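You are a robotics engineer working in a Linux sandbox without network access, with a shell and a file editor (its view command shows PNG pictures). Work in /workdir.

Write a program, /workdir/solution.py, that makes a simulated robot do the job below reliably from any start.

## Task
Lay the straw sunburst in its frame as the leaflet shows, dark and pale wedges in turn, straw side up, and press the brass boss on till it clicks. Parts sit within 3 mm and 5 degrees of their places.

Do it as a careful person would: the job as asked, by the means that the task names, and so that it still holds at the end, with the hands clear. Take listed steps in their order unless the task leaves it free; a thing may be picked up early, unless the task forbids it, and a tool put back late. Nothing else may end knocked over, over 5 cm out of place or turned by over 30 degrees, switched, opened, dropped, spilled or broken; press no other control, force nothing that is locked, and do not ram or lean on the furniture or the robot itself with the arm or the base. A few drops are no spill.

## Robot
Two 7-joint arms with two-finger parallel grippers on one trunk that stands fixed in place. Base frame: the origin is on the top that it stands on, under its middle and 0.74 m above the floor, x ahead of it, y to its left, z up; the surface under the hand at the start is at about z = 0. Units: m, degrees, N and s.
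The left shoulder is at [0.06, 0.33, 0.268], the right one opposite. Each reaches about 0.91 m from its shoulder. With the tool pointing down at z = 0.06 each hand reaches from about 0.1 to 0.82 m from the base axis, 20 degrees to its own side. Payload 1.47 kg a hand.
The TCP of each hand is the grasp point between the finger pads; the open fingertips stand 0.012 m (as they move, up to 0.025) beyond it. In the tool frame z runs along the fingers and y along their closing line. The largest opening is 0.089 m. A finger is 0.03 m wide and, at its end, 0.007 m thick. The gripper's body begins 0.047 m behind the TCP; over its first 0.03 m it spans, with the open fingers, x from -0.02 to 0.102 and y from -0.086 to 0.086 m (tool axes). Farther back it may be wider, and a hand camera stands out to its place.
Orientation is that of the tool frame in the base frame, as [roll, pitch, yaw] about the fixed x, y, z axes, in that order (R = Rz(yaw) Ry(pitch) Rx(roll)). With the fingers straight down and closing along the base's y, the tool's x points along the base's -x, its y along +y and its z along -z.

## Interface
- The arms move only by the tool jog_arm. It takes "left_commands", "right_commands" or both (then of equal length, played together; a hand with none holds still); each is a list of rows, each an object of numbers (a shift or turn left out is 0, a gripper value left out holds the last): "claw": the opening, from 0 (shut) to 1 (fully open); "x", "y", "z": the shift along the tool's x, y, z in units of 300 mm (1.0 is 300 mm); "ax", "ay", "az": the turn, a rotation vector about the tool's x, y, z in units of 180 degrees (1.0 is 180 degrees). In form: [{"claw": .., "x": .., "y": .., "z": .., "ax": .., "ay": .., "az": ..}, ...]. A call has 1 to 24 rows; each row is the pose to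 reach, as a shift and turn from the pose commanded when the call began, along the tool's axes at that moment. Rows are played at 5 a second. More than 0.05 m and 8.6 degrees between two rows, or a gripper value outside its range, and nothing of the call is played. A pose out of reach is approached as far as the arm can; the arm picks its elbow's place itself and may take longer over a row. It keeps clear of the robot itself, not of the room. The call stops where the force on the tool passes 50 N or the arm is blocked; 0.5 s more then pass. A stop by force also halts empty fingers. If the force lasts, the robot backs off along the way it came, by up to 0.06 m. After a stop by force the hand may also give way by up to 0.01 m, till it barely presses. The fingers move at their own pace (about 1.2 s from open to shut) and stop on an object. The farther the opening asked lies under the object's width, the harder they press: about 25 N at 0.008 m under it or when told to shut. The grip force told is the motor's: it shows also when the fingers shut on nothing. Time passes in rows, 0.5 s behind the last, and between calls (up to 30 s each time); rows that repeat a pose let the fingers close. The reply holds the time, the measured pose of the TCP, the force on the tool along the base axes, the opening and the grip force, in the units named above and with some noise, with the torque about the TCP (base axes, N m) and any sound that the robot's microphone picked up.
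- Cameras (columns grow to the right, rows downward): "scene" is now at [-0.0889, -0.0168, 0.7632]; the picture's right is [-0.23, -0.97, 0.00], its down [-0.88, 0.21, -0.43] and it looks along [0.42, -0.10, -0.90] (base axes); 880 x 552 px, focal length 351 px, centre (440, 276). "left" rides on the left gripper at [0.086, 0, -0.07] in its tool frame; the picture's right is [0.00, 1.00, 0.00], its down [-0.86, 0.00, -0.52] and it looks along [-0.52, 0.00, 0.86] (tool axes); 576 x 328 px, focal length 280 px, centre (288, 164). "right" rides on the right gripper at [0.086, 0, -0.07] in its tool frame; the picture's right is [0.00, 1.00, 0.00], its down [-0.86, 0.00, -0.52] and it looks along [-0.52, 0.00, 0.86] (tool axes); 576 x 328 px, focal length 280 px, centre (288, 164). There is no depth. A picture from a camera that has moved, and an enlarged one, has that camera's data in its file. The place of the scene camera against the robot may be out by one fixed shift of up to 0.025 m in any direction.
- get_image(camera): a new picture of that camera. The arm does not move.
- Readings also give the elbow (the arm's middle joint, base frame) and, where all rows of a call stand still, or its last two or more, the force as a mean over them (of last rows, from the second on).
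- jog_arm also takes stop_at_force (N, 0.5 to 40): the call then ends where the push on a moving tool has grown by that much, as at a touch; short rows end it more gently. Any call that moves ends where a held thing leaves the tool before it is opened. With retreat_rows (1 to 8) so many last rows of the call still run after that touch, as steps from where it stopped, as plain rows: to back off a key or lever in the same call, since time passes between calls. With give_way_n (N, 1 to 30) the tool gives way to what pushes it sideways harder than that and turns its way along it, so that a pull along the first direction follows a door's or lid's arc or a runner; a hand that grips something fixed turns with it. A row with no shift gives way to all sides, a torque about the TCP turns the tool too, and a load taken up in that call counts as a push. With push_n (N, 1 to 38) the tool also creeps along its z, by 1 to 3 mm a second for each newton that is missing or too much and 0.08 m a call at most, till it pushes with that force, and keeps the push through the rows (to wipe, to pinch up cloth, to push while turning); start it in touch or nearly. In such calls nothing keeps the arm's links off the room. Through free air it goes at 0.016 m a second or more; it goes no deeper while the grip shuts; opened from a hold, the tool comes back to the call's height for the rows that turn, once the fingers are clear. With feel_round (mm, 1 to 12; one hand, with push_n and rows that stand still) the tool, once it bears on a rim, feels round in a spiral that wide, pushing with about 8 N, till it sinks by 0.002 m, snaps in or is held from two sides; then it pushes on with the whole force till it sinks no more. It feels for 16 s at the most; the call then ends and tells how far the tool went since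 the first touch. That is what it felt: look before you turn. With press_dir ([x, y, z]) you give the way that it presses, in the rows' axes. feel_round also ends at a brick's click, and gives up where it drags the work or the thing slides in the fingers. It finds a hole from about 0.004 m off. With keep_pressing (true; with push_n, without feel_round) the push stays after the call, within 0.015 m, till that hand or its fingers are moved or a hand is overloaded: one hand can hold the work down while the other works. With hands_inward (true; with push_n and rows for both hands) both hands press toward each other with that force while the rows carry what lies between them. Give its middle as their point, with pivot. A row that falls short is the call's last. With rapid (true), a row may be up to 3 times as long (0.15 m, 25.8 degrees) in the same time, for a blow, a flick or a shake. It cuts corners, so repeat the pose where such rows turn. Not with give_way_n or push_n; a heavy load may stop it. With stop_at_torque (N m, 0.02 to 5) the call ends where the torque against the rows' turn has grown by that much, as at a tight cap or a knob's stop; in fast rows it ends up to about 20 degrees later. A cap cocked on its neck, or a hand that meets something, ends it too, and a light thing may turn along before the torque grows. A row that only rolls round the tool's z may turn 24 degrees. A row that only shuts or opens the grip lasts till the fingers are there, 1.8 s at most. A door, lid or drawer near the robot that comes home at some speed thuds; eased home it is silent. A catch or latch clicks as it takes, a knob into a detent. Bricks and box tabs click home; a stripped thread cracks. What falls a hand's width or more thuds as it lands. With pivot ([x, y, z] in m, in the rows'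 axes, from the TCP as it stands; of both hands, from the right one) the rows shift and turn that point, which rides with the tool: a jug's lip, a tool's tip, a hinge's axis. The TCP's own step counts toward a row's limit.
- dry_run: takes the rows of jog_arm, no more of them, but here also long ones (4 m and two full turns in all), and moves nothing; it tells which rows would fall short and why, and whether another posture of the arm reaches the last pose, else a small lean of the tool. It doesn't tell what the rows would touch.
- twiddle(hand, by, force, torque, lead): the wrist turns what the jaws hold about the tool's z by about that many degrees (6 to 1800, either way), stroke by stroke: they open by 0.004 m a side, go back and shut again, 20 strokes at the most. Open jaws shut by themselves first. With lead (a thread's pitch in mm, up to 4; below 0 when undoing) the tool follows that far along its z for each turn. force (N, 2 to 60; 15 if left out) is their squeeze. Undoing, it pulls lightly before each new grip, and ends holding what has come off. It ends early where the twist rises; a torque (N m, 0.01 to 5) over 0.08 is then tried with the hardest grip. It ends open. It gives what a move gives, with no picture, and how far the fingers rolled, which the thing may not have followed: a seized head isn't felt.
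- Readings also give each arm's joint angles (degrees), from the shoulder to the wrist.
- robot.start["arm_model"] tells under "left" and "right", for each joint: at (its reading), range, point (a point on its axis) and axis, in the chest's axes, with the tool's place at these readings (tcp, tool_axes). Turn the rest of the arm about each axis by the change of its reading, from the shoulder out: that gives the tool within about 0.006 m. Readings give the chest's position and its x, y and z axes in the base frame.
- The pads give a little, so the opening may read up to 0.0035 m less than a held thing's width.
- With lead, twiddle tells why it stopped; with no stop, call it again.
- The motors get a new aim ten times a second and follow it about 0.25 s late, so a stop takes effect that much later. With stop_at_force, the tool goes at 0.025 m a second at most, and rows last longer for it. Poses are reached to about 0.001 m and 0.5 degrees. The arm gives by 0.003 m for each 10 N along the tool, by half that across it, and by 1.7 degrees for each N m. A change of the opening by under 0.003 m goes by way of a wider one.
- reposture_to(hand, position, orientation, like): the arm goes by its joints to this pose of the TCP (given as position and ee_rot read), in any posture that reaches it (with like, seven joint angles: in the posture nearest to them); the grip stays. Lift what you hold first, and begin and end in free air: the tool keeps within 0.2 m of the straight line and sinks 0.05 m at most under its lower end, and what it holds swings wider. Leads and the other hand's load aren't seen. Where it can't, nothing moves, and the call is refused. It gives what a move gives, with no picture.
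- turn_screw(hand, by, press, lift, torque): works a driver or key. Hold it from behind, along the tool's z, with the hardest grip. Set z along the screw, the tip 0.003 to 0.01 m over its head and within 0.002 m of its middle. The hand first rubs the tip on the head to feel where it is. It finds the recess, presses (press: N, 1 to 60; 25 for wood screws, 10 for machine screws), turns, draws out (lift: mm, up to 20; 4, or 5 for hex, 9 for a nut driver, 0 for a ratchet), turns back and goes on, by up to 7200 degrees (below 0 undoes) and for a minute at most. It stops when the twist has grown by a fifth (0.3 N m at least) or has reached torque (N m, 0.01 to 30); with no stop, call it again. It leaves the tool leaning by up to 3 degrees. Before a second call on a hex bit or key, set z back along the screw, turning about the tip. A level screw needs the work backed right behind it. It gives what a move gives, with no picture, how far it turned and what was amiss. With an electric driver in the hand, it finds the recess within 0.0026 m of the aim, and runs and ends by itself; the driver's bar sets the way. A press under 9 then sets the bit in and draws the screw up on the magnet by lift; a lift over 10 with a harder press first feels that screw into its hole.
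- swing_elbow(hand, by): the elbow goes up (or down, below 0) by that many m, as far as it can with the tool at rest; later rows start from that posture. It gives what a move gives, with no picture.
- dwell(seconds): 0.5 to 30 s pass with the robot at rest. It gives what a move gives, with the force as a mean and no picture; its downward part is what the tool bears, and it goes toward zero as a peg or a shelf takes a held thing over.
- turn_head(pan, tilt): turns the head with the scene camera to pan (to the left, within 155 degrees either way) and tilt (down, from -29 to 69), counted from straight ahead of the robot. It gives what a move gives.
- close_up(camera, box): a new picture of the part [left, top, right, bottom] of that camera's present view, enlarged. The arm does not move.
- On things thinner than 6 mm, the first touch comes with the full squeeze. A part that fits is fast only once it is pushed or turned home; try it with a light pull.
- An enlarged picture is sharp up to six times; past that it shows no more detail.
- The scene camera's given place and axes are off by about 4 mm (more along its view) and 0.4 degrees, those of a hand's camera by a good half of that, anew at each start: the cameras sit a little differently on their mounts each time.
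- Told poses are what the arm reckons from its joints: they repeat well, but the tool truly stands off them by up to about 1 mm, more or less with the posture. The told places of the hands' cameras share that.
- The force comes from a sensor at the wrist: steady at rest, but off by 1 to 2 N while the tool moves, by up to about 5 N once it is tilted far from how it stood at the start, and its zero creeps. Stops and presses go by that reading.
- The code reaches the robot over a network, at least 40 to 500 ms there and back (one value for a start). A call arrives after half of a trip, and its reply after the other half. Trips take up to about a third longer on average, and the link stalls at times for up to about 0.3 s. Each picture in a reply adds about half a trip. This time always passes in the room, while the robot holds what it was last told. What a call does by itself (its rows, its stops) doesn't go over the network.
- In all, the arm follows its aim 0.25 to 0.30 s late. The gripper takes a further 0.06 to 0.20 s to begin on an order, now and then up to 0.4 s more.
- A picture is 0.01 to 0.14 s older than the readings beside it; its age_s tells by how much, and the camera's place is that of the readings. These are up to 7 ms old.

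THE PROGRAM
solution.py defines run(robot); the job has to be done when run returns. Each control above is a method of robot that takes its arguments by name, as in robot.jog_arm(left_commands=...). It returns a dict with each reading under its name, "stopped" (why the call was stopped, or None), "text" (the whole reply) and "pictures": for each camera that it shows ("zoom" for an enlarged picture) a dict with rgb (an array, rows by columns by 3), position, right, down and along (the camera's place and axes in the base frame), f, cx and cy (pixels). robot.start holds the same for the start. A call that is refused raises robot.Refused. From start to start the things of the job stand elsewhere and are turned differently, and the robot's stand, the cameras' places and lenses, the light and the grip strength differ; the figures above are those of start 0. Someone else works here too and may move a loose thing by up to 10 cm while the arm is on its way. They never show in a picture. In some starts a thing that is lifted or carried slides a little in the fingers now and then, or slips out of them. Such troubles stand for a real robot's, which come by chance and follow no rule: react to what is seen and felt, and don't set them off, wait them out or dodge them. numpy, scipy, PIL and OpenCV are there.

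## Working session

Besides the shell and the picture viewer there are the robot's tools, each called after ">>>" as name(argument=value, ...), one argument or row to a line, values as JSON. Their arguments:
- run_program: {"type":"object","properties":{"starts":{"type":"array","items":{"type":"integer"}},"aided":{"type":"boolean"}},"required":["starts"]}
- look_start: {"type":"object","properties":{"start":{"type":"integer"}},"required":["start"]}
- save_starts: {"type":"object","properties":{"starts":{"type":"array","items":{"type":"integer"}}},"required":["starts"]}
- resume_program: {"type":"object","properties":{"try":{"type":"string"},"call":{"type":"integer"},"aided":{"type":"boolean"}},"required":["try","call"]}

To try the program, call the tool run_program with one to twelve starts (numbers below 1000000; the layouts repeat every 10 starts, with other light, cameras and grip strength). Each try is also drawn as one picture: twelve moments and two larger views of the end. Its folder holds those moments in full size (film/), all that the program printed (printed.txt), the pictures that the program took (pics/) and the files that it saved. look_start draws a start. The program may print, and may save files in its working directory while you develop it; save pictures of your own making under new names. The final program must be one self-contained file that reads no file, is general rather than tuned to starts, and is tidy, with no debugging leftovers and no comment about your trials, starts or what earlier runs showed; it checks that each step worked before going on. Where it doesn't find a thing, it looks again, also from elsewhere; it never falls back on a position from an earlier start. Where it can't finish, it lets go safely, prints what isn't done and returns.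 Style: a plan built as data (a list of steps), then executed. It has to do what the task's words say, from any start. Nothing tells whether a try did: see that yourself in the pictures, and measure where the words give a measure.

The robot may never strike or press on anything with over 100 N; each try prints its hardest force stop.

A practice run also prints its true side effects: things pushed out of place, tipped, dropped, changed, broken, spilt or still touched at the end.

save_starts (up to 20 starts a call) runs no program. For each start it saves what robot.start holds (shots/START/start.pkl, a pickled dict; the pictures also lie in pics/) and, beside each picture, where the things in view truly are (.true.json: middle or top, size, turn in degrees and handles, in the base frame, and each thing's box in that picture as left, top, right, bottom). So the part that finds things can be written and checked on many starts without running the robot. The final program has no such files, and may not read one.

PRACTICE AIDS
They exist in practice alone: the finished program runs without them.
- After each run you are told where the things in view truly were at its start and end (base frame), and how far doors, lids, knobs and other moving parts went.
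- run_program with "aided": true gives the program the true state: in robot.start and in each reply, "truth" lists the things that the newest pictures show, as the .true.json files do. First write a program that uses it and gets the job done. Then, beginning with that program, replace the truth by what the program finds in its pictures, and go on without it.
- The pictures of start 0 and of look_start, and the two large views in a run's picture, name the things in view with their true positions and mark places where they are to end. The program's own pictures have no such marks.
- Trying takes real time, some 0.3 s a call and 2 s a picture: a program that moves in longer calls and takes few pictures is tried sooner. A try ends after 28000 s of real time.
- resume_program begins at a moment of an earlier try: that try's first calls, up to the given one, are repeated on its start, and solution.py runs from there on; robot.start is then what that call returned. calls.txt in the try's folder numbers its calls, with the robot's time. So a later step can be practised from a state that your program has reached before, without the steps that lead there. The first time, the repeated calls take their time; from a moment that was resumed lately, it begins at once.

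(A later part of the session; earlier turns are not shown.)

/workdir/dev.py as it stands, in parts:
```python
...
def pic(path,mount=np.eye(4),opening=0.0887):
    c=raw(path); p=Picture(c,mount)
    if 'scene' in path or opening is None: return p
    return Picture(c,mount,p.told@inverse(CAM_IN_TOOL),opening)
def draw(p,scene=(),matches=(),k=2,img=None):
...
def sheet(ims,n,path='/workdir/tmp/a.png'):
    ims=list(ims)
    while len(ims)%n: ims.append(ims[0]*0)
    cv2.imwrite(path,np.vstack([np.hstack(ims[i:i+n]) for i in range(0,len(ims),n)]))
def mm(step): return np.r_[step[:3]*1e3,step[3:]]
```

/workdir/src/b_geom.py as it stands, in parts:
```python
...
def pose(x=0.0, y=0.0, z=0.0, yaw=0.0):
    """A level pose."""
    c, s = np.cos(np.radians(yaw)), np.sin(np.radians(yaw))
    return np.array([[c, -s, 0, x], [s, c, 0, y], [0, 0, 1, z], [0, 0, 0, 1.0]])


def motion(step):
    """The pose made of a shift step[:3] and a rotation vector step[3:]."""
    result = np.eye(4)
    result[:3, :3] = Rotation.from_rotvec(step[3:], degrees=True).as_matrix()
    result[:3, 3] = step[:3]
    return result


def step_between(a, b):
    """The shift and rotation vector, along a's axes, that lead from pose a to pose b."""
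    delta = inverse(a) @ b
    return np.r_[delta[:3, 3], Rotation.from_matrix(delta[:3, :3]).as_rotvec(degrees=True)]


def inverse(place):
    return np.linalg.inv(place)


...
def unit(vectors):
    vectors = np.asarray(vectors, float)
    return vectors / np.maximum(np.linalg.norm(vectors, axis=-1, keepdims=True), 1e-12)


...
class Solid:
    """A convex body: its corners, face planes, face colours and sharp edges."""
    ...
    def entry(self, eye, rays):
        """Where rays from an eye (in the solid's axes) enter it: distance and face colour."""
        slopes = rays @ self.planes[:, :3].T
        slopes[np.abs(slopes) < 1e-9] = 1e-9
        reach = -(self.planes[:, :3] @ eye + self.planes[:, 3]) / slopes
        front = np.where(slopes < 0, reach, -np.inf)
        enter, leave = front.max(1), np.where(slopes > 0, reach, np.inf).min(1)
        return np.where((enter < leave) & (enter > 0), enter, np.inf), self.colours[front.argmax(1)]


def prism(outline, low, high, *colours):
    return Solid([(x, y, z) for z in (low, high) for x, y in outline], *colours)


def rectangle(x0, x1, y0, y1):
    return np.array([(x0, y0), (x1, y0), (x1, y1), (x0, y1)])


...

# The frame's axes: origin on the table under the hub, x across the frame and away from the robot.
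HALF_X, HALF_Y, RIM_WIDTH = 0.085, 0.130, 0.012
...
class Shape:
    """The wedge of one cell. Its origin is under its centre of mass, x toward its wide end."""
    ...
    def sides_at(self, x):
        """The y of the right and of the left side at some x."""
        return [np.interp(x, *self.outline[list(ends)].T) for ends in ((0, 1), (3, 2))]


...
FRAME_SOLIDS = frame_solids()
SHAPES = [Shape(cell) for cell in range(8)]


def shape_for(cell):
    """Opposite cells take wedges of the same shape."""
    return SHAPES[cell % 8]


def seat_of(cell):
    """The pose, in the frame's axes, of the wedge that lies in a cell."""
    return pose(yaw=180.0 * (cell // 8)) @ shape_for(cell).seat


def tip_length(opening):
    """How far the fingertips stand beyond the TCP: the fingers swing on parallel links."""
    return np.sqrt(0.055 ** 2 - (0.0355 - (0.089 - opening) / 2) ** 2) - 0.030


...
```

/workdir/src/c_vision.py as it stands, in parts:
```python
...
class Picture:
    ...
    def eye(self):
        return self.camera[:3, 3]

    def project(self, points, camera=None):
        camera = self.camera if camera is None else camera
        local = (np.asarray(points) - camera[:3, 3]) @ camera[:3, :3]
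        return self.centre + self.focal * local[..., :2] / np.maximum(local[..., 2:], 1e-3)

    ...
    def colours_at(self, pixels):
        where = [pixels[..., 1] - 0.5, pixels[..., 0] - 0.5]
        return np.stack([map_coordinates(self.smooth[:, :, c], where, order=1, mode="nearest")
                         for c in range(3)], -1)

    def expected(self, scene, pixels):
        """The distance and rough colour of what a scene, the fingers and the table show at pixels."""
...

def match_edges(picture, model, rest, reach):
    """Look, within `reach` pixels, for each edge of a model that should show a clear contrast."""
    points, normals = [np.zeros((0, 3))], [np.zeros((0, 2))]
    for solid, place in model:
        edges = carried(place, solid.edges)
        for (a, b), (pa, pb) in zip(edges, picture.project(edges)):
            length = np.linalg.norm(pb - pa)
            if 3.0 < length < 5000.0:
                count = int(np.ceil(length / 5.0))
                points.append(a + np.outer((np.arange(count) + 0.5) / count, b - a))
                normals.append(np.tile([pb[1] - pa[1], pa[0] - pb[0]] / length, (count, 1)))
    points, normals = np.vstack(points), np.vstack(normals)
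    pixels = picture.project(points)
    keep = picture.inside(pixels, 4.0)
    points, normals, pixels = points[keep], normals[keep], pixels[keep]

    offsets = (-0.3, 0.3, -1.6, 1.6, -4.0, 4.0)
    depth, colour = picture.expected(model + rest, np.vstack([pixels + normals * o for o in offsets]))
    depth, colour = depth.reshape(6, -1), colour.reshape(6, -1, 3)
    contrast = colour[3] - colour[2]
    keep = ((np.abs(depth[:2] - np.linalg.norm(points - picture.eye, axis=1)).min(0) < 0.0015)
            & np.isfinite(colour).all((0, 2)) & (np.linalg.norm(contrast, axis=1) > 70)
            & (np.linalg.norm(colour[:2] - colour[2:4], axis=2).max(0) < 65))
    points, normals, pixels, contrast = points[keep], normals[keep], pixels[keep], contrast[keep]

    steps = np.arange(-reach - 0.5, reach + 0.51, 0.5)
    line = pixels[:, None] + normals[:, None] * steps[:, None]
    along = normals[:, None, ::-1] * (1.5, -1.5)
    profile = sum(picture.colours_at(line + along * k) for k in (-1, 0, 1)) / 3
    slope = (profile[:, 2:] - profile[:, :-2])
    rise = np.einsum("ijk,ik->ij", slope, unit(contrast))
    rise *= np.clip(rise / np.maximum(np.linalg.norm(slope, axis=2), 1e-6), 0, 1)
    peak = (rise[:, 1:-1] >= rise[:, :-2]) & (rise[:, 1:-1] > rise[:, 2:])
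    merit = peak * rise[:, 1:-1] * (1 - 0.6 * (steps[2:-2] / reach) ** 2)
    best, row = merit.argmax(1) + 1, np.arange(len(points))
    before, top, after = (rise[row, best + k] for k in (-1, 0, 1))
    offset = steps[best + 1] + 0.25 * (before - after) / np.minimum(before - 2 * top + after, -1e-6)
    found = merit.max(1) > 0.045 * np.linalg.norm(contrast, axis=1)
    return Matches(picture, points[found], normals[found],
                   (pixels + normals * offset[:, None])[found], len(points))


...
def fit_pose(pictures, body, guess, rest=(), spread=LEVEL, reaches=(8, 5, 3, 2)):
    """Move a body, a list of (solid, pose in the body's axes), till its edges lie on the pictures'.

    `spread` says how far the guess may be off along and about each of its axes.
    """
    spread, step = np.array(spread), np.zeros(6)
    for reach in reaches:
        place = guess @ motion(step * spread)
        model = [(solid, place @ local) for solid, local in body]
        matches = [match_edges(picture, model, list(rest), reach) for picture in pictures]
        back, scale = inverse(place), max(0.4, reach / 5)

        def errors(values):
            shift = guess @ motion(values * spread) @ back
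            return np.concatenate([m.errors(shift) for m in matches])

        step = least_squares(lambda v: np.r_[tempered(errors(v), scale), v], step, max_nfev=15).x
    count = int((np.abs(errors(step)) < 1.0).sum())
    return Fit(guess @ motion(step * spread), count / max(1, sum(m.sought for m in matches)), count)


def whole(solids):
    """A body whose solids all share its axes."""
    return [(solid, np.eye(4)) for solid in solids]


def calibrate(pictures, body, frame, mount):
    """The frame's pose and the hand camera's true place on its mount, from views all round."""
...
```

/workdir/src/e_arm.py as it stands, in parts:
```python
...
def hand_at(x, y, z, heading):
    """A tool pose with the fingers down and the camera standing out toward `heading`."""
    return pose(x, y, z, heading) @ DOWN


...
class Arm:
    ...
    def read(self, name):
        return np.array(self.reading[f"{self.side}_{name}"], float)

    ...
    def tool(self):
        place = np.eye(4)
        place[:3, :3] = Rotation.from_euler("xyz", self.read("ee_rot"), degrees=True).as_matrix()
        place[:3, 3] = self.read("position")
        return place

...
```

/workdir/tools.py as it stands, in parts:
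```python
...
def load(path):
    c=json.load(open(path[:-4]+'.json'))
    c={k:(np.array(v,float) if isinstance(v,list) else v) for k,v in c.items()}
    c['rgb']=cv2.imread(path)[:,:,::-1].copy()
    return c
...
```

>>> run_program(
  starts=[1],
  aided=true,
)

```text
start 1: the program ran to its end; ended at 89 s after 223 calls; force stops 0; side effects: none; picture: runs/011_start1/film.png
truly, at the start (base frame, m): thin dark wedge middle [0.406, 0.158, 0.005], turned 82.0 degrees; thick pale wedge middle [0.533, -0.636, 0.009], turned 38.0 degrees; thin dark wedge middle [0.493, -0.49, 0.005], turned -1.0 degrees; thick pale wedge middle [0.461, -0.024, 0.009], turned -55.0 degrees; thin dark wedge middle [0.248, -0.535, 0.005], turned -153.0 degrees; thick pale wedge middle [0.352, 0.03, 0.009], turned 31.0 degrees; thin dark wedge middle [0.448, 0.274, 0.005], turned -5.0 degrees; thick pale wedge middle [0.41, -0.413, 0.009], turned 0.0 degrees; thin dark wedge middle [0.103, -0.198, 0.005], turned -149.0 degrees; thick pale wedge middle [0.533, 0.179, 0.009], turned 164.0 degrees; thin dark wedge middle [0.129, -0.055, 0.005], turned -133.0 degrees; thick pale wedge middle [0.219, -0.347, 0.009], turned -170.0 degrees; thin dark wedge middle [0.385, 0.393, 0.005], turned 104.0 degrees; thick pale wedge middle [0.374, -0.612, 0.009], turned 0.0 degrees; thin dark wedge middle [0.391, -0.336, 0.005], turned 34.0 degrees; thick pale wedge middle [0.198, 0.33, 0.009], turned -120.0 degrees
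truly, at the end (base frame, m): thin dark wedge middle [0.406, 0.158, 0.005], turned 82.0 degrees; thin dark wedge middle [0.493, -0.49, 0.005], turned -1.0 degrees; thick pale wedge middle [0.461, -0.024, 0.009], turned -55.0 degrees; thin dark wedge middle [0.248, -0.535, 0.005], turned -153.0 degrees; thick pale wedge middle [0.352, 0.03, 0.009], turned 31.0 degrees; thin dark wedge middle [0.448, 0.274, 0.005], turned -5.0 degrees; thick pale wedge middle [0.41, -0.413, 0.009], turned 0.0 degrees; thin dark wedge middle [0.103, -0.198, 0.005], turned -149.0 degrees; thick pale wedge middle [0.533, 0.179, 0.009], turned 164.0 degrees; thick pale wedge middle [0.219, -0.347, 0.009], turned -170.0 degrees; thin dark wedge middle [0.385, 0.393, 0.005], turned 104.0 degrees; thick pale wedge middle [0.374, -0.612, 0.009], turned 0.0 degrees; thin dark wedge middle [0.391, -0.336, 0.005], turned 34.0 degrees; thick pale wedge middle [0.198, 0.33, 0.009], turned -120.0 degrees; brass boss middle [0.462, -0.24, 0.009], turned 160.0 degrees; canister lid middle [0.23, 0.665, 0.006], turned 0.0 degrees
repo [  0. -27.  -0. 131.   0.  76.   0.] [ -0.2 -27.3   0.1 130.9   0.2  76.3  -0.3] 5.3
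repo [  0. -27.   0. 131.   0.  76.   0.] [ -0.9 -27.    0.7 130.7   0.3  76.5  -0.3] 12.6
[-40.4 -13.9 -43.8 110.3  -9.6  80.    7.9] [0.01 0.34 0.56]
repo [  0. -24.   0. 160.   0.  44.   0.] [ -0.8 -24.1   0.8 159.7   0.3  44.3  -0.3] 21.9
0.089 0.027 0 -135:19b -90:18j -60:18j -45:18j -30:18j 0:18j 30:18j 45:18j 60:18j 90:18j 135:18j
0.089 0.027 8 -135:17b -90:18j -60:16j -45:16b -30:15j 0:15b 30:15b 45:15j 60:15j 90:17j 135:15j
0.089 0.027 15 -135:14j -90:17j -60:14j -45:13b -30:12j 0:12b 30:12b 45:13b 60:15b 90:17b 135:13b
0.089 0.027 22 -135:13b -90:17b -60:14j -45:13b -30:12j 0:ok 30:12j 45:13b 60:14j 90:17b 135:13b
0.089 0.09 0 -135:16j -90:16b -60:15j -45:15j -30:15j 0:15j 30:15j 45:15j 60:15j 90:16b 135:15j
0.089 0.09 8 -135:14j -90:16b -60:14b -45:13b -30:12b 0:11j 30:12b 45:13b 60:14b 90:16b 135:13b
0.089 0.09 15 -135:13b -90:16b -60:14b -45:13b -30:12b 0:ok 30:12b 45:13b 60:14b 90:16b 135:13b
0.089 0.09 22 -135:14b -90:16b -60:14b -45:13b -30:12b 0:ok 30:12b 45:13b 60:14b 90:16b 135:13b
repo [  0. -24.   0. 160.   0.  44.   0.] [ -0.8 -24.    0.8 159.7   0.3  44.3  -0.3] 44.9
0.04 0.027 0 -135:19b -90:18j -60:18j -45:18j -30:18j 0:18j 30:18j 45:18j 60:18j 90:18j 135:18j
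0.04 0.027 8 -135:17b -90:18j -60:17b -45:16b -30:15j 0:16b 30:15b 45:15j 60:15j 90:17j 135:15j
0.04 0.027 15 -135:14j -90:18b -60:14j -45:13b -30:12j 0:12b 30:12b 45:13b 60:15b 90:16j 135:13j
0.04 0.027 22 -135:12j -90:16b -60:14j -45:13j -30:12j 0:ok 30:12j 45:12b 60:14j 90:17b 135:12b
0.04 0.09 0 -135:16j -90:15j -60:15j -45:15j -30:15j 0:15j 30:15j 45:15j 60:15j 90:15j 135:15j
0.04 0.09 8 -135:14j -90:15j -60:13j -45:12j -30:11j 0:11j 30:11j 45:12b 60:12j 90:15b 135:12j
0.04 0.09 15 -135:12j -90:15b -60:12b -45:13b -30:12b 0:ok 30:12b 45:12b 60:12b 90:14b 135:12b
0.04 0.09 22 -135:12b -90:16b -60:12b -45:12b -30:12b 0:11b 30:12b 45:12b 60:12b 90:14b 135:12b
repo [ 48.   4.  -0. 131.   0.  44.  48.] [ 45.8   4.3   1.9 131.   -0.1  44.5  47.8] 68.9
other 0.027 -135:24j -90:17o -60:16o -45:16o -30:15o 0:15o 30:15o 45:15o 60:15o 90:16b 135:15o
other 0.09 -135:24j -90:18o -60:15o -45:15o -30:15o 0:15o 30:15o 45:15o 60:15o 90:15o 135:14o
[-18.  -41.2 -50.4 119.1 -30.6  90.2  29.4] [-0.11 -0.32  0.51]
```

```bash
cd /workdir; ls runs/011_start1/pics; cat > t3.py <<'E'
exec(open('dev.py').read())
fs=sorted(glob.glob('runs/011_start1/pics/*.png'))[3:]
sc=[cv2.imread(f) for f in fs if 'scene' in f]; hs=[cv2.imread(f) for f in fs if 'scene' not in f]
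last=np.zeros_like(sc[0]); 
for i,h in enumerate(hs): h=cv2.resize(h,(485,276)); last[i*276:(i+1)*276,:485]=h
sheet(sc+[last],2)
E
python t3.py
```

```text
000_left.json
000_left.png
000_right.json
000_right.png
000_scene.json
000_scene.png
010_left.json
010_left.png
232_right.json
232_right.png
234_scene.json
234_scene.png
236_scene.json
236_scene.png
238_scene.json
238_scene.png
```

View /workdir/tmp/a.png

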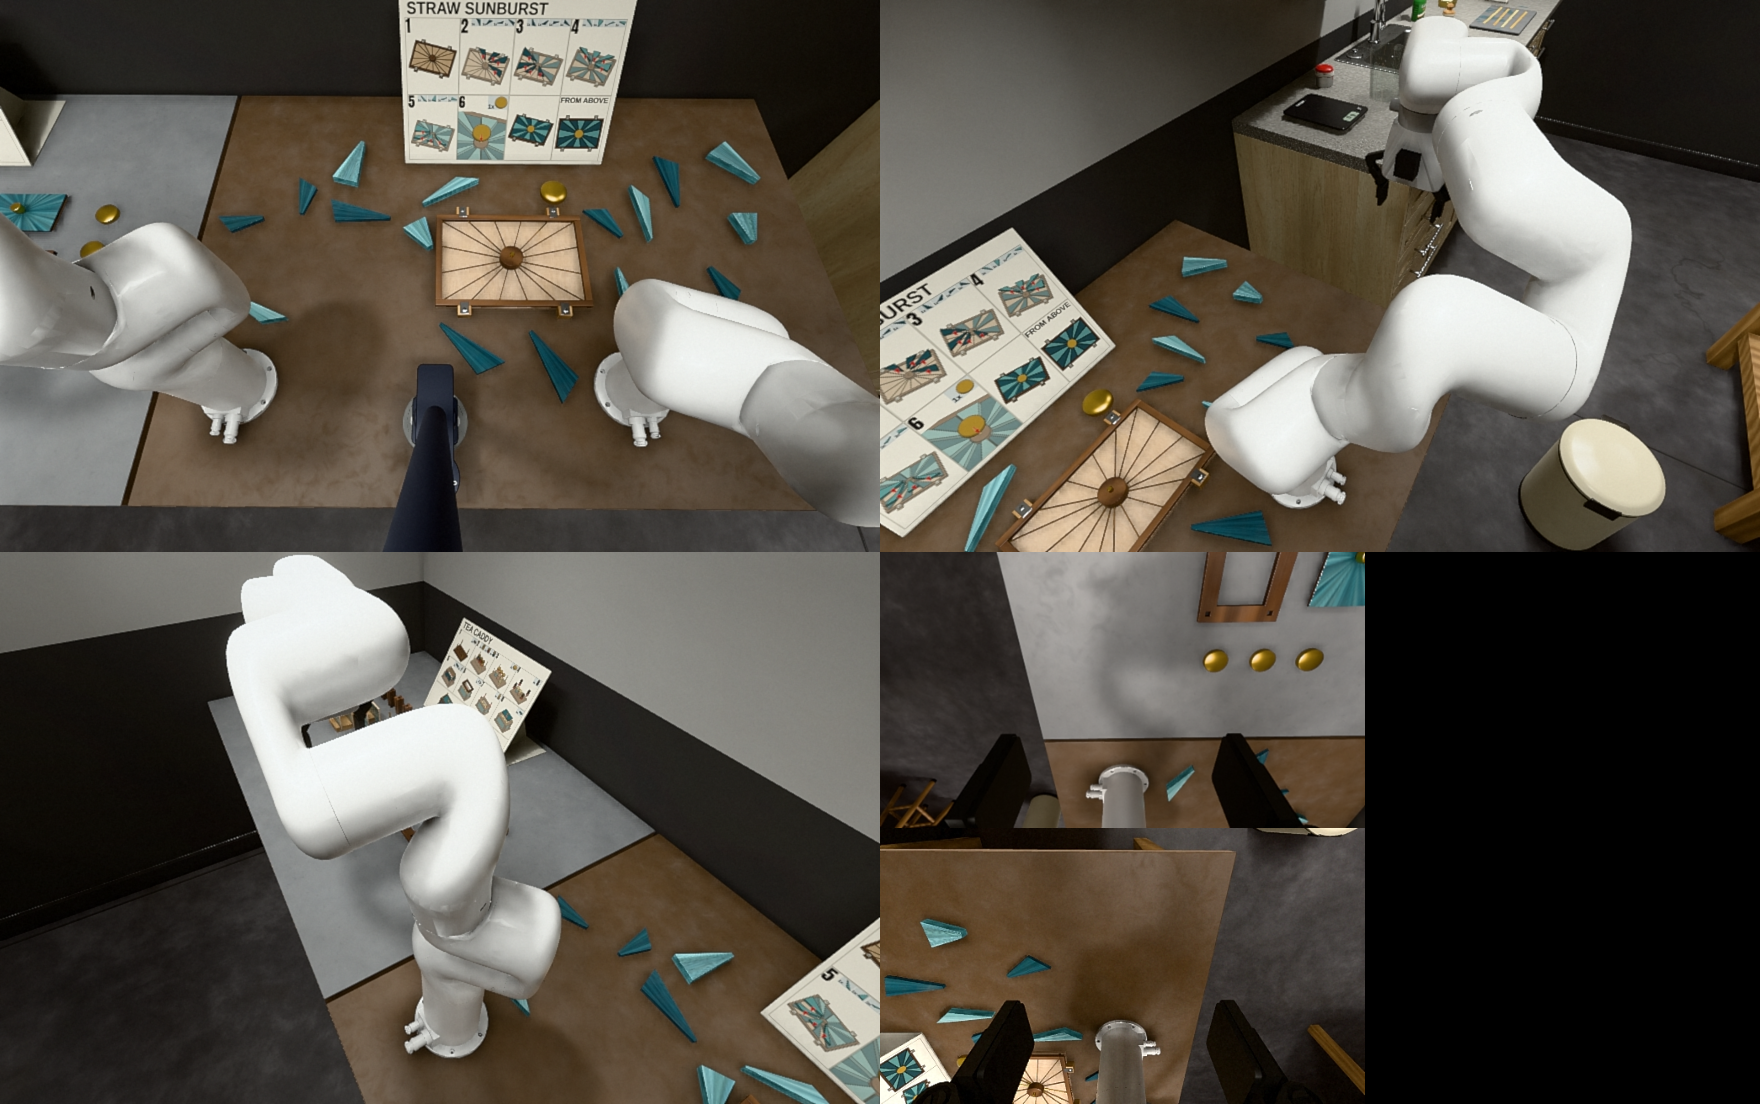

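```bash
cd /workdir; cat > t3.py <<'E'
exec(open('dev.py').read())
def top(p,z=0,res=.003):
    X,Y=np.meshgrid(np.arange(1.0,-.2,-res),np.arange(.8,-.9,-res),indexing='ij')
    px=p.project(np.stack([X,Y,X*0+z],-1)).astype(np.float32)-.5
    return cv2.remap(p.rgb[:,:,::-1].astype(np.uint8),px[...,0],px[...,1],cv2.INTER_LINEAR)
ims=[]
for s in range(9):
    p=pic(f'shots/{s}/pics/000_scene.png'); im=top(p)
    for t in json.load(open(f'shots/{s}/pics/000_scene.true.json'))['things']:
        if 'wedge' not in t['name']: print(s,t['name'],t.get('centre'),t.get('size'),t.get('yaw'))
    for x in np.arange(0,1,.1): cv2.line(im,(0,int((1-x)/.003)),(20 if abs(x-.7)>.01 else 560,int((1-x)/.003)),(0,255,0),1)
    ims.append(im)
    T=[t for t in json.load(open(f'shots/{s}/pics/000_scene.true.json'))['things'] if 'wedge' in t['name']]
    print('   max x',sorted([(t['centre'][0],t['centre'][1]) for t in T])[-2:])
sheet(ims,3)
E
python t3.py; grep -il leaflet -r runs/*/pics/*.json shots/*/pics/*.json | head
```

```text
0 brass boss [0.45, -0.005, 0.009] [0.054, 0.054, 0.017] -142.0
   max x [(0.487, -0.601), (0.527, 0.174)]
   max x [(0.533, -0.636), (0.533, 0.179)]
   max x [(0.556, -0.577), (0.586, 0.131)]
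3 brass boss [0.488, -0.247, 0.009] [0.054, 0.054, 0.017] -58.0
   max x [(0.51, 0.092), (0.604, -0.549)]
4 brass boss [0.524, -0.146, 0.009] [0.054, 0.054, 0.017] 97.0
4 canister lid [0.365, 0.715, 0.006] [0.043, 0.043, 0.012] 0.0
   max x [(0.577, -0.347), (0.645, -0.483)]
5 brass boss [0.495, -0.112, 0.009] [0.054, 0.054, 0.017] -144.0
5 sunburst leaflet [0.678, -0.114, 0.133] [0.42, 0.193, 0.265] -86.0
   max x [(0.572, 0.298), (0.621, -0.557)]
6 brass boss [0.493, -0.178, 0.009] [0.054, 0.054, 0.017] 137.0
6 canister lid [0.45, 0.615, 0.006] [0.043, 0.043, 0.012] 0.0
   max x [(0.544, 0.226), (0.557, -0.675)]
7 brass boss [0.481, -0.202, 0.009] [0.054, 0.054, 0.017] -51.0
   max x [(0.501, -0.035), (0.562, -0.517)]
8 brass boss [0.49, -0.209, 0.009] [0.054, 0.054, 0.017] 59.0
8 sunburst leaflet [0.679, -0.076, 0.133] [0.42, 0.193, 0.265] -90.0
   max x [(0.534, 0.022), (0.545, -0.376)]
shots/5/pics/000_left.true.json
shots/5/pics/000_right.true.json
shots/5/pics/000_scene.true.json
shots/8/pics/000_left.true.json
shots/8/pics/000_right.true.json
shots/8/pics/000_scene.true.json
```

View /workdir/tmp/a.png

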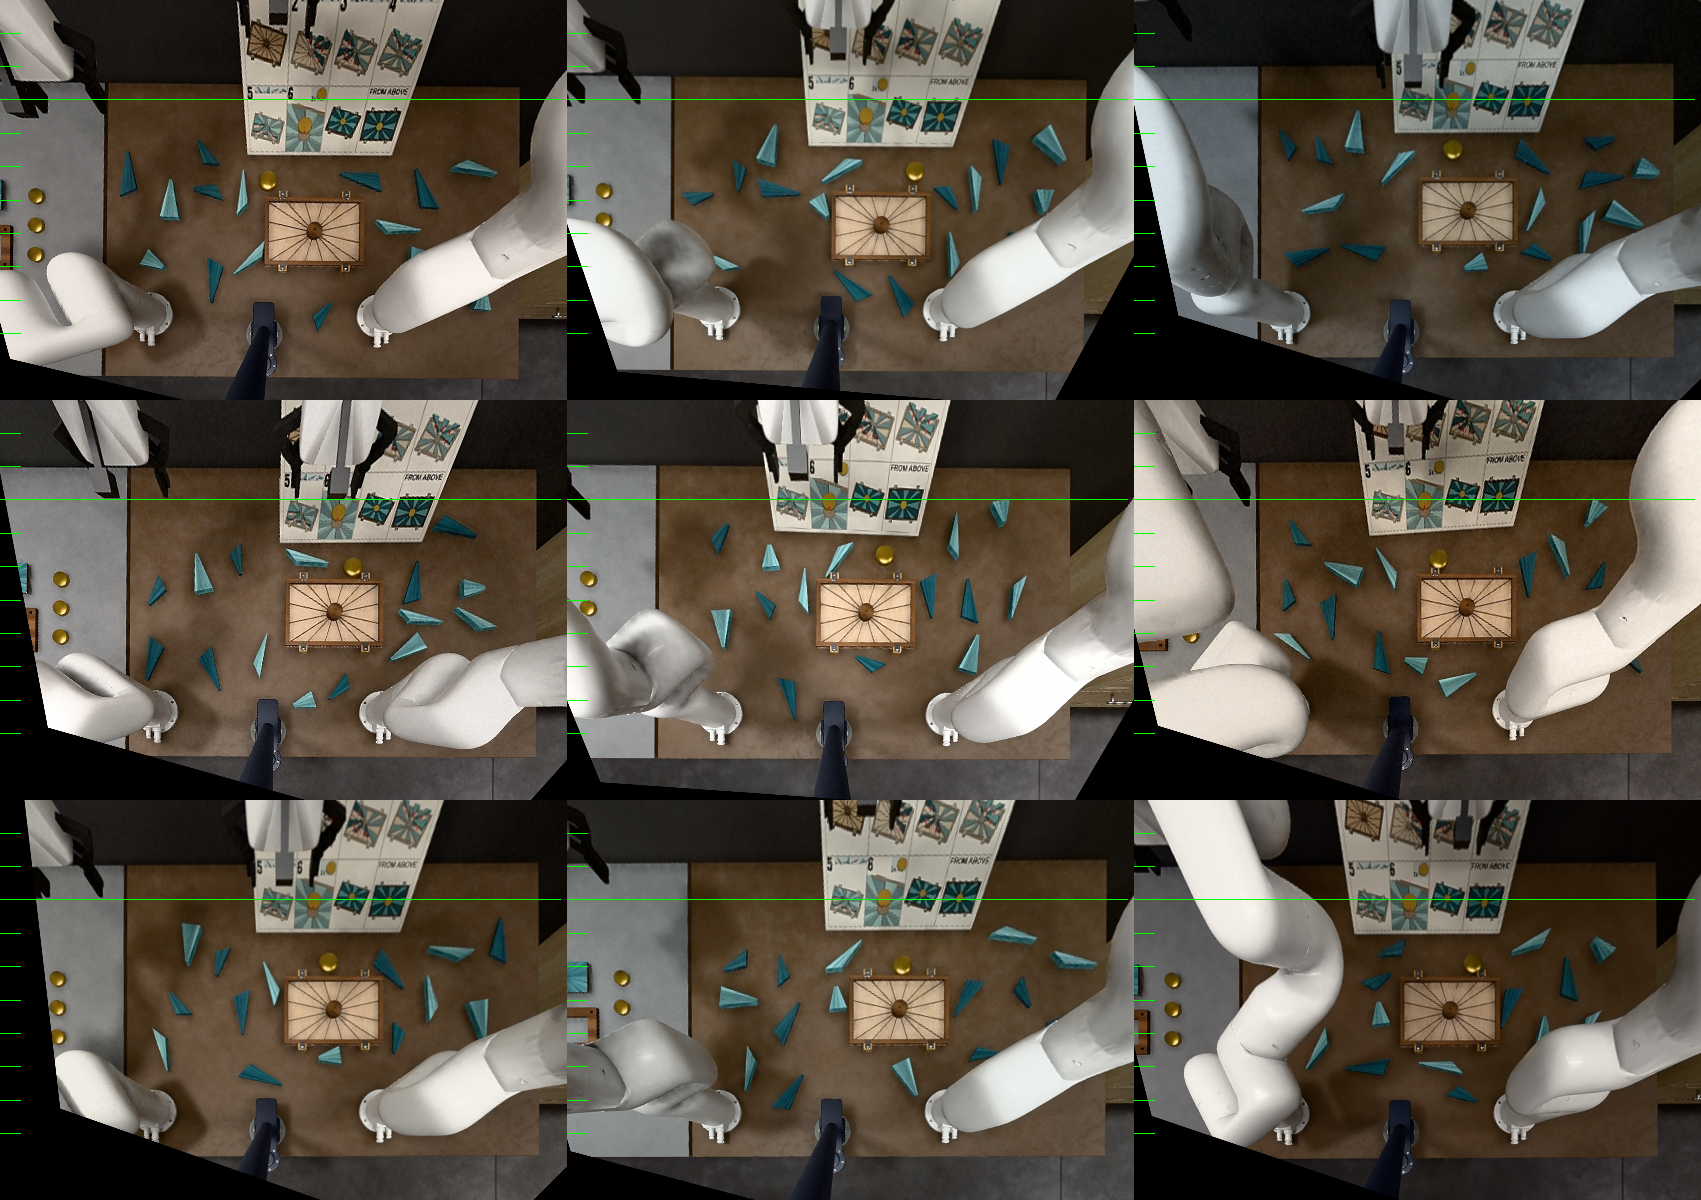

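```bash
cd /workdir; python - <<'E'
import re
s=open('src/b_geom.py').read()
s=s.replace('''        return np.where((enter < leave) & (enter > 0), enter, np.inf), self.colours[front.argmax(1)]
''','''        return np.where((enter < leave) & (enter > 0), enter, np.inf), self.colours[front.argmax(1)]

    def gaps(self, place, points):
        """About how far each of some points lies outside the solid when it has a pose."""
        normals = self.planes[:, :3] @ place[:3, :3].T
        return ((points - place[:3, 3]) @ normals.T + self.planes[:, 3]).max(-1)
''')
s=s.replace('''# The frame's axes:''','''def dotted(outline, spacing):
    """Points all round an outline."""
    sides = np.roll(outline, -1, axis=0) - outline
    counts = np.ceil(np.linalg.norm(sides, axis=1) / spacing).astype(int)
    return np.vstack([corner + np.outer(np.arange(count) / count, side)
                      for corner, side, count in zip(outline, sides, counts)])


def stacked(points, *heights):
    """Copies of level points at some heights."""
    return np.vstack([np.c_[points, np.full(len(points), z)] for z in heights])


def whole(solids, place=np.eye(4)):
    """A scene, a list of (solid, pose), in which all solids share one pose."""
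    return [(solid, place) for solid in solids]


def moved(scene, place):
    return [(solid, place @ local) for solid, local in scene]


def room_for(points, scene):
    """How far a set of points (or each of several sets) stays off a scene."""
    return np.min([solid.gaps(place, points).min(-1) for solid, place in scene], axis=0)


# The frame's axes:''')
s=s.replace('''SHAPES = [Shape(cell) for cell in range(8)]
''','''SHAPES = [Shape(cell) for cell in range(8)]

# The leaflet leans back from its front edge, whose middle is its origin; the wall is behind it.
LEAFLET_HALF = 0.21
LEAFLET = Solid([(x, y, z) for x, z in ((0, 0), (0.186, 0.265), (0.193, 0)) for y in (-LEAFLET_HALF, LEAFLET_HALF)],
                (195, 190, 175))
WALL = prism(rectangle(0.21, 0.5, -1.5, 1.5), 0, 1.0)
''')
open('src/b_geom.py','w').write(s)

s=open('src/c_vision.py').read()
s=s.replace('''def whole(solids):
    """A body whose solids all share its axes."""
    return [(solid, np.eye(4)) for solid in solids]


''','')
s=s.replace("model = [(solid, place @ local) for solid, local in body]","model = moved(body, place)")
old=s[s.index("    offsets = (-0.3, 0.3"):s.index("    peak = (rise")]
new='''    offsets = (-0.3, 0.3, -1.6, 1.6, -4.0, 4.0)
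    depth, colour = picture.expected(model + rest, np.vstack([pixels + normals * o for o in offsets]))
    depth, colour = depth.reshape(6, -1), colour.reshape(6, -1, 3)
    # Where straw meets anything else, the tint tells them apart whatever the shading.
    straw = colour @ TEAL > 0
    by_tint = (straw[0] != straw[1]) & (straw[:2] == straw[2:4]).all(0)
    contrast = np.where(by_tint[:, None], np.outer((colour[3] - colour[2]) @ TEAL, TEAL), colour[3] - colour[2])
    plain = ((np.linalg.norm(contrast, axis=1) > 70)
             & (np.linalg.norm(colour[:2] - colour[2:4], axis=2).max(0) < 65))
    keep = ((np.abs(depth[:2] - np.linalg.norm(points - picture.eye, axis=1)).min(0) < 0.0015)
            & np.isfinite(colour).all((0, 2)) & (by_tint | plain))
    points, normals, pixels, contrast, by_tint = (a[keep] for a in (points, normals, pixels, contrast, by_tint))

    steps = np.arange(-reach - 0.5, reach + 0.51, 0.5)
    line = pixels[:, None] + normals[:, None] * steps[:, None]
    along = normals[:, None, ::-1] * (1.5, -1.5)
    profile = sum(picture.colours_at(line + along * k) for k in (-1, 0, 1)) / 3
    slope = profile[:, 2:] - profile[:, :-2]
    rise = np.einsum("ijk,ik->ij", slope, unit(contrast))
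    rise *= np.clip(rise / np.maximum(np.linalg.norm(slope, axis=2), 1e-6) + by_tint[:, None], 0, 1)
'''
s=s.replace(old,new)
s=s.replace('''def match_edges(''','''TEAL = unit((-2.0, 1.0, 1.0))


def match_edges(''')
open('src/c_vision.py','w').write(s)
E
ls runs/006_start0/pics | grep png | tr '\n' ' '; cat runs/006_start0/printed.txt | cut -c1-150 | head -90
```

```text
000_left.png 000_right.png 000_scene.png 004_right.png 006_right.png 009_right.png 011_right.png 016_right.png 021_right.png 024_right.png 027_right.png 032_right.png 035_right.png 037_right.png 044_right.png 049_right.png 054_right.png 056_right.png 059_right.png 064_right.png 067_right.png 069_right.png 075_right.png 080_right.png 085_right.png 087_right.png 090_right.png 093_right.png 095_right.png 098_right.png 104_right.png 108_right.png 113_right.png 115_right.png 118_right.png 123_right.png 125_right.png 127_right.png 133_right.png 137_right.png 142_right.png 144_right.png 147_right.png frame [ 0.62 -0.43 -0.   -0.    0.   -0.08] [-0.1   1.17 -0.47  0.1  -0.04 -0.13] 0.8858742463393626
===== dark wedge 7
reposture [ 54.2   31.39   0.01  86.91  -0.    61.7  150.2 ] [ 54.   31.4   0.2  87.   -0.2  61.6 150.1] 2.9 None
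dark wedge 7 0.00048186415152341733 0.9577464788732394 68 [ 1.2  -0.17 -0.   -0.   -0.   -0.44]
at grasp [ 0.42 -0.24 -0.35  0.2   0.1  -0.09] 0.0419
width 0.03030934273161049 0.0304 25.1 [-0.1  0.   0.3] [-0.02 -0.03  0.01]
gripped [-0.33  0.54 -0.77 -0.19 -1.22  0.74] 0.93 70 0.0304
lifted [-0.69  0.27 -1.55 -0.71 -0.53  0.46] 0.79 60 0.0304
waited [-0.7   0.22 -1.61 -0.88 -0.42  0.42] 0.79 59 0.0304
carried [-1.6  -0.43 -1.14 -0.63 -0.1   0.51] 1.0 66 0.0304
frame [-0.5   0.25  0.58  0.   -0.01  0.02] 0.91 481
off [19.9  -0.17 31.94 -0.72 -0.1   0.74]
reach err [ 0.03  0.25 -0.04  0.1   0.   -0.04]
hover [-1.38 -0.13 -1.03 -0.52 -0.83  0.68] 0.89 65 0.0304
frame [-0.45  0.35  0.49  0.01 -0.01  0.07] 0.93 610
off [ 0.24  0.15 21.23 -0.51 -0.84  0.16]
reach err [ 0.41 -0.23 -0.23  0.    0.   -0.17]
hover [-1.46 -0.18 -0.89 -0.36 -0.5   0.44] 0.89 65 0.0304
off [ 0.32  0.39 12.26 -0.34 -0.5  -0.04]
down stopped in row 15 (right hand): the forc [-0.63  0.15  0.84 -0.    0.1   0.04] [-0.3 -0.2  0.2] [0.   0.01 0.03]
open 0.0353 [-0.1 -0.3  0.2]
seated [ 0.29 -0.06 -0.19  0.04 -0.34 -0.19] 1.0 7
===== dark wedge 5
reposture [-19.3   -9.02   0.01 140.52  -0.    48.5  141.71] [-20.   -9.    0.5 140.6   0.3  48.3 141.3] 6.0 None
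dark wedge 5 0.00024873335573310953 0.8585858585858586 85 [ 0.75  0.75  0.   -0.    0.    0.03]
at grasp [0.2  0.07 0.19 0.4  0.2  0.18] 0.0452
width 0.032975468085712396 0.0328 24.6 [-0.3 -0.3  0.5] [ 0.03 -0.01  0.  ]
gripped [ 0.54  0.34  0.59 -0.44 -0.54  0.58] 0.88 97 0.0328
lifted [ 0.27  0.12  0.08 -0.68 -0.24  0.59] 0.99 109 0.0328
waited [ 0.27  0.1   0.06 -0.96 -0.22  0.61] 1.0 110 0.0328
carried [ 1.59 -0.36 -1.96 -0.42  0.35 -0.09] 0.77 82 0.0317
frame [-0.64  0.56  0.14  0.   -0.   -0.08] 0.88 213
off [30.57 -1.11 30.05 -0.92  0.55 -0.07]
reach err [-0.26 -0.04  0.45  0.7   0.3   0.08]
hover [ 3.82 -0.4  -0.74 -0.21  0.65 -0.02] 0.72 73 0.0317
frame [-0.37  0.06 -0.06  0.01 -0.   -0.06] 0.78 332
off [ 2.7   0.37 22.06 -0.    0.55 -0.02]
reach err [-0.    0.12 -0.36 -0.   -0.1   0.02]
hover [ 4.01 -0.52 -0.49  0.1   0.59 -0.07] 0.83 90 0.0317
off [-0.07 -0.2  12.57  0.31  0.6  -0.05]
down stopped in row 15 (right hand): the forc [ 0.14 -0.05  0.03 -0.    0.1   0.05] [-0.1 -0.4  0.6] [0.07 0.01 0.  ]
open 0.0383 [-0.3 -0.2  0.1]
seated [ 0.25 -0.26  0.03  0.06  0.   -0.03] 1.0 44
===== pale wedge 6
reposture [  48.62   15.89    0.01  110.14   -0.     53.97 -131.37] [  46.1   16.     2.6  110.    -0.6   54.  -131.2] 2.4 None
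pale wedge 6 0.0005042403392218797 0.9357798165137615 102 [-0.06  0.25  0.   -0.    0.    0.11]
at grasp [ 0.19  0.04 -0.31 -0.    0.2   0.16] 0.032
width 0.020353245797553106 0.0203 25.1 [-0.2  0.   0.4] [0. 0. 0.]
gripped [ 0.16 -0.49 -0.05 -1.72  1.06  0.21] 0.91 111 0.0203
lifted [-0.14 -0.69  0.18 -2.23  1.07  0.23] 0.84 102 0.0203
waited [-0.08 -0.46  0.12 -2.14  1.19  0.24] 0.85 104 0.0203
carried [ 0.26 -0.69  0.73 -0.77  0.61  0.31] 0.87 88 0.0203
frame [-0.3   0.36  0.59  0.01 -0.01  0.07] 0.9 192
off [30.01 -0.08 32.69 -0.45  0.81  0.3 ]
reach err [ 0.12 -0.03 -0.29 -0.5   0.3   0.11]
hover [ 0.21 -1.33  0.5  -2.64  1.37  0.23] 0.81 87 0.0203
frame [-0.05  0.35  0.25  0.01 -0.03  0.03] 0.9 331
off [ 0.4  -0.72 21.51 -2.8   1.28 -0.15]
reach err [ 0.14  0.68 -0.   -0.   -0.    0.18]
hover [ 0.33 -0.92  0.52 -2.42  0.7   0.33] 0.79 93 0.0203
off [ 0.04 -0.28 12.1  -2.59  0.59 -0.06]
down stopped in row 14 (right hand): the forc [-0.11  0.14 -1.3   0.1   0.1  -0.43] [-0.3  0.1  1. ] [ 0.03 -0.06 -0.01]
open 0.0252 [-0.2 -0.2  0.5]
seated [ 0.03  0.23  1.25 -0.21  0.58  0.2 ] 0.98 47
===== pale wedge 4
reposture [  61.29   51.44    0.01   53.42   -0.     75.14 -116.7 ] [  59.7   51.4    3.2   53.6   -2.6   75.  -115.9] 3.1 None
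pale wedge 4 0.000656319305594989 0.8780487804878049 108 [ 0.6   0.32  0.   -0.    0.   -0.02]
at grasp [-0.    0.48  0.25  0.   -0.2   0.08] 0.0481
width 0.03606020408435374 0.036 25.4 [-0.5  0.1  0.4] [-0.04 -0.04 -0.01]
gripped [ 0.37  0.08  0.33  0.11 -0.28 -0.22] 0.86 119 0.036
lifted [ 0.15 -0.06  0.16 -0.   -0.73 -0.25] 0.78 110 0.036
waited [ 0.37 -0.1   0.15 -0.23 -0.72 -0.21] 0.77 108 0.036
carried [ 1.27  0.37 -0.09 -0.48 -0.85 -0.05] 0.93 124 0.036
frame [-0.22 -0.25 -0.03 -0.02 -0.    0.04] 0.9 313
off [30.15  0.13 33.31 -0.69 -1.04 -0.32]
reach err [ 0.14 -0.3  -0.12  0.5  -0.3   0.21]
hover [ 0.44 -0.08 -0.34 -0.26  0.32 -0.31] 0.74 98 0.036
frame [-0.2   0.22 -0.13 -0.02 -0.01  0.02] 0.76 415
off [-0.39  0.12 20.88  0.03  0.44 -0.45]
reach err [ 0.6  -0.04 -0.18 -0.5  -0.1  -0.05]
hover [ 0.4   0.26 -0.2   0.05  0.28 -0.38] 0.71 92 0.036
off [ 0.35  0.16 12.17 -0.16  0.5  -0.06]
down stopped in row 15 (right hand): the forc [-0.25  0.02  0.33  0.   -0.    0.06] [-0.3  0.   0.7] [-0.01 -0.07  0.  ]
open 0.0409 [-0.4  0.1  0.1]
seated [ 1.46 -0.32  2.7  -1.85 -1.57  0.46] 0.83 85
===== pale wedge 0
reposture [-80.38 -28.3   -0.   157.08  -0.01  51.22 104.62] [-79.8 -28.1  -0.7 156.9  -0.3  51.4 104.8] 3.5 None
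pale wedge 0 0.00018775941958340433 0.9777777777777777 88 [0.5  0.03 0.   0.   0.   0.17]
at grasp [-0.41 -0.23 -0.76  0.2  -0.3  -0.18] 0.0461
width 0.033604029116522174 0.0331 24.3 [-0.6 -0.1  0.3] [ 0.01 -0.05 -0.01]
```

```bash
cd /workdir; cat > t4.py <<'E'
exec(open('dev.py').read())
M=motion(np.array([-.0001,.00117,-.00047,.1,-.04,-.13])); F=pose(.30062,-.14043,0,-.08)
fs=sorted(glob.glob('runs/006_start0/pics/*right.png'))[5:]
body=whole(FRAME_SOLIDS); ims=[]
for k,(cell,c,op) in enumerate(((7,.004,.0304),(5,0,.0317),(6,0,.0203),(12,0,.036),(8,0,.0331))):
    sh=shape_for(cell); y0,y1=sh.sides_at(c); depth=.0055 if not sh.pale else .007
    G=hand_at(c-.015,(y0+y1)/2,sh.height-depth+tip_length(y1-y0),0)
    print('---',sh.name)
    for j in range(1,7):
        p=pic(fs[8*k+j],M,op); rest=moved(body,F) if j>3 else []
        t=time.time()
        f=fit_pose([p],whole([sh.solid]),p.tool@inverse(G),rest,spread=(.004,.001,.001,.2,1.5,3))
        print(j,mm(step_between(p.tool@inverse(G),f.place)),round(f.support,2),f.count,round(time.time()-t,2),end='  ')
        if j>3:
            g=fit_pose([p],body,F,[(sh.solid,f.place)],spread=(.002,.002,.001,.05,.05,.5),reaches=(4,3,2)); print(mm(step_between(F,g.place)),round(g.support,2),g.count,end='')
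        print()
    ims.append(draw(p,[],[match_edges(p,[(sh.solid,f.place)],rest,2)],k=1.5))
    p=pic(fs[8*k+7],M)
    g=fit_pose([p],body,F,[(sh.solid,F@seat_of(cell))],spread=(.002,.002,.001,.05,.05,.5),reaches=(4,3,2))
    for sp in ((.003,.003,.003,5,5,3),(.003,.003,1e-6,1e-3,1e-3,3)):
        w=fit_pose([p],whole([sh.solid]),g.place@seat_of(cell),moved(body,g.place),spread=sp)
        print('seated',mm(step_between(g.place@seat_of(cell),w.place)),round(w.support,2),w.count)
    ims.append(draw(p,[],[match_edges(p,[(sh.solid,w.place)],moved(body,g.place),2)],k=1.5))
    body.append((sh.solid,seat_of(cell)))
sheet(ims[2:8],2)
E
python t4.py
```

```text
--- dark wedge 7
1 [-0.67 -0.11 -0.89 -0.   -0.38  0.39] 1.0 50 0.02  
2 [-1.36 -0.12 -1.4  -0.03 -0.22  0.33] 0.97 73 0.02  
3 [-1.35 -0.12 -1.42 -0.03 -0.22  0.32] 0.96 72 0.02  
4 [-1.39 -0.07 -1.36 -0.01 -0.35  0.59] 1.0 66 0.03  [-0.5   0.26  0.57  0.   -0.01  0.02] 0.92 478
5 [-1.65 -0.09 -1.65 -0.01 -0.35  0.52] 0.93 68 0.03  [-0.46  0.36  0.48  0.01 -0.01  0.07] 0.94 618
6 [-1.55 -0.15 -1.61 -0.01 -0.04  0.43] 0.95 70 0.03  [-0.4   0.5   0.59  0.01 -0.01  0.04] 0.92 624
seated [-0.03 -0.09 -0.82 -0.1   0.27 -0.25] 1.0 55
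seated [ 0.74 -0.07 -0.   -0.    0.   -0.22] 1.0 55
--- dark wedge 5
1 [ 0.09 -0.16 -0.31  0.    0.07  0.46] 1.0 108 0.02  
2 [ 0.08 -0.15 -0.51  0.01  0.03  0.48] 0.99 106 0.02  
3 [ 0.1  -0.16 -0.5   0.    0.05  0.48] 0.99 106 0.02  
4 [ 1.12 -0.08 -2.19 -0.    0.57 -0.12] 0.95 104 0.03  [-0.77  0.64  0.19  0.   -0.   -0.11] 0.88 219
5 [ 1.1  -0.12 -2.26 -0.    0.84 -0.05] 0.95 97 0.03  [-0.66  0.11  0.07  0.02 -0.01 -0.09] 0.77 344
6 [ 1.14 -0.11 -2.28 -0.    0.81 -0.06] 0.95 104 0.04  [-0.7   0.3   0.06  0.02 -0.01 -0.11] 0.69 319
seated [-0.45 -0.05 -1.31  0.25  0.3   0.01] 1.0 84
seated [ 1.13 -0.08 -0.    0.    0.   -0.01] 1.0 82
--- pale wedge 6
1 [ 0.43 -0.16  0.28 -0.06  0.9   0.11] 0.98 121 0.03  
2 [ 0.43 -0.16 -0.16 -0.06  0.69  0.07] 0.99 121 0.03  
3 [ 0.44 -0.16 -0.16 -0.06  0.72  0.06] 0.99 121 0.03  
4 [ 0.2  -0.11 -0.04 -0.06  1.22  0.03] 0.94 100 0.03  [-0.3   0.3   0.55  0.02 -0.02  0.1 ] 0.91 208
5 [ 0.25 -0.07  0.01 -0.04  0.92  0.12] 0.98 107 0.04  [-0.05  0.37  0.24  0.01 -0.03  0.03] 0.89 354
6 [ 0.39 -0.06  0.19 -0.01  0.82  0.18] 0.99 119 0.03  [-0.14  0.64  0.24 -0.   -0.03  0.05] 0.86 333
seated [-0.24  0.31  1.07 -0.19  0.58  0.22] 0.98 59
seated [-0.17  0.23  0.   -0.    0.    0.33] 0.92 36
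--- pale wedge 4
1 [-0.06 -0.1   0.5   0.02 -0.15 -0.22] 0.97 133 0.03  
2 [ 0.08 -0.07  0.36  0.01 -0.26 -0.3 ] 0.99 136 0.03  
3 [ 0.14 -0.08  0.38  0.   -0.23 -0.3 ] 0.99 136 0.03  
4 [-0.23 -0.12  0.13 -0.02  0.39 -0.32] 0.96 128 0.04  [-0.23 -0.27 -0.03 -0.02 -0.    0.05] 0.89 311
5 [-0.08 -0.08  0.31 -0.01  0.27 -0.23] 0.98 130 0.04  [-0.21  0.21 -0.14 -0.02 -0.01  0.03] 0.75 411
6 [-0.07 -0.07  0.34 -0.01  0.29 -0.25] 0.99 133 0.03  [-0.34  0.06 -0.02 -0.02 -0.01  0.07] 0.67 369
seated [-0.   -0.17  0.32 -1.2   0.15  0.23] 1.0 103
seated [-0.05  0.11  0.   -0.    0.    0.13] 0.96 99
--- pale wedge 0
1 [ 0.98 -0.08 -0.28  0.02 -0.37 -0.17] 0.82 81 0.03  
2 [ 0.97 -0.08 -0.31  0.02 -0.39 -0.23] 0.85 89 0.03  
3 [ 0.99 -0.08 -0.32  0.01 -0.37 -0.3 ] 0.84 88 0.03  Traceback (most recent call last):
  File "/workdir/t4.py", line 10, in <module>
    p=pic(fs[8*k+j],M,op); rest=moved(body,F) if j>3 else []
          ~~^^^^^^^
IndexError: list index out of range
```

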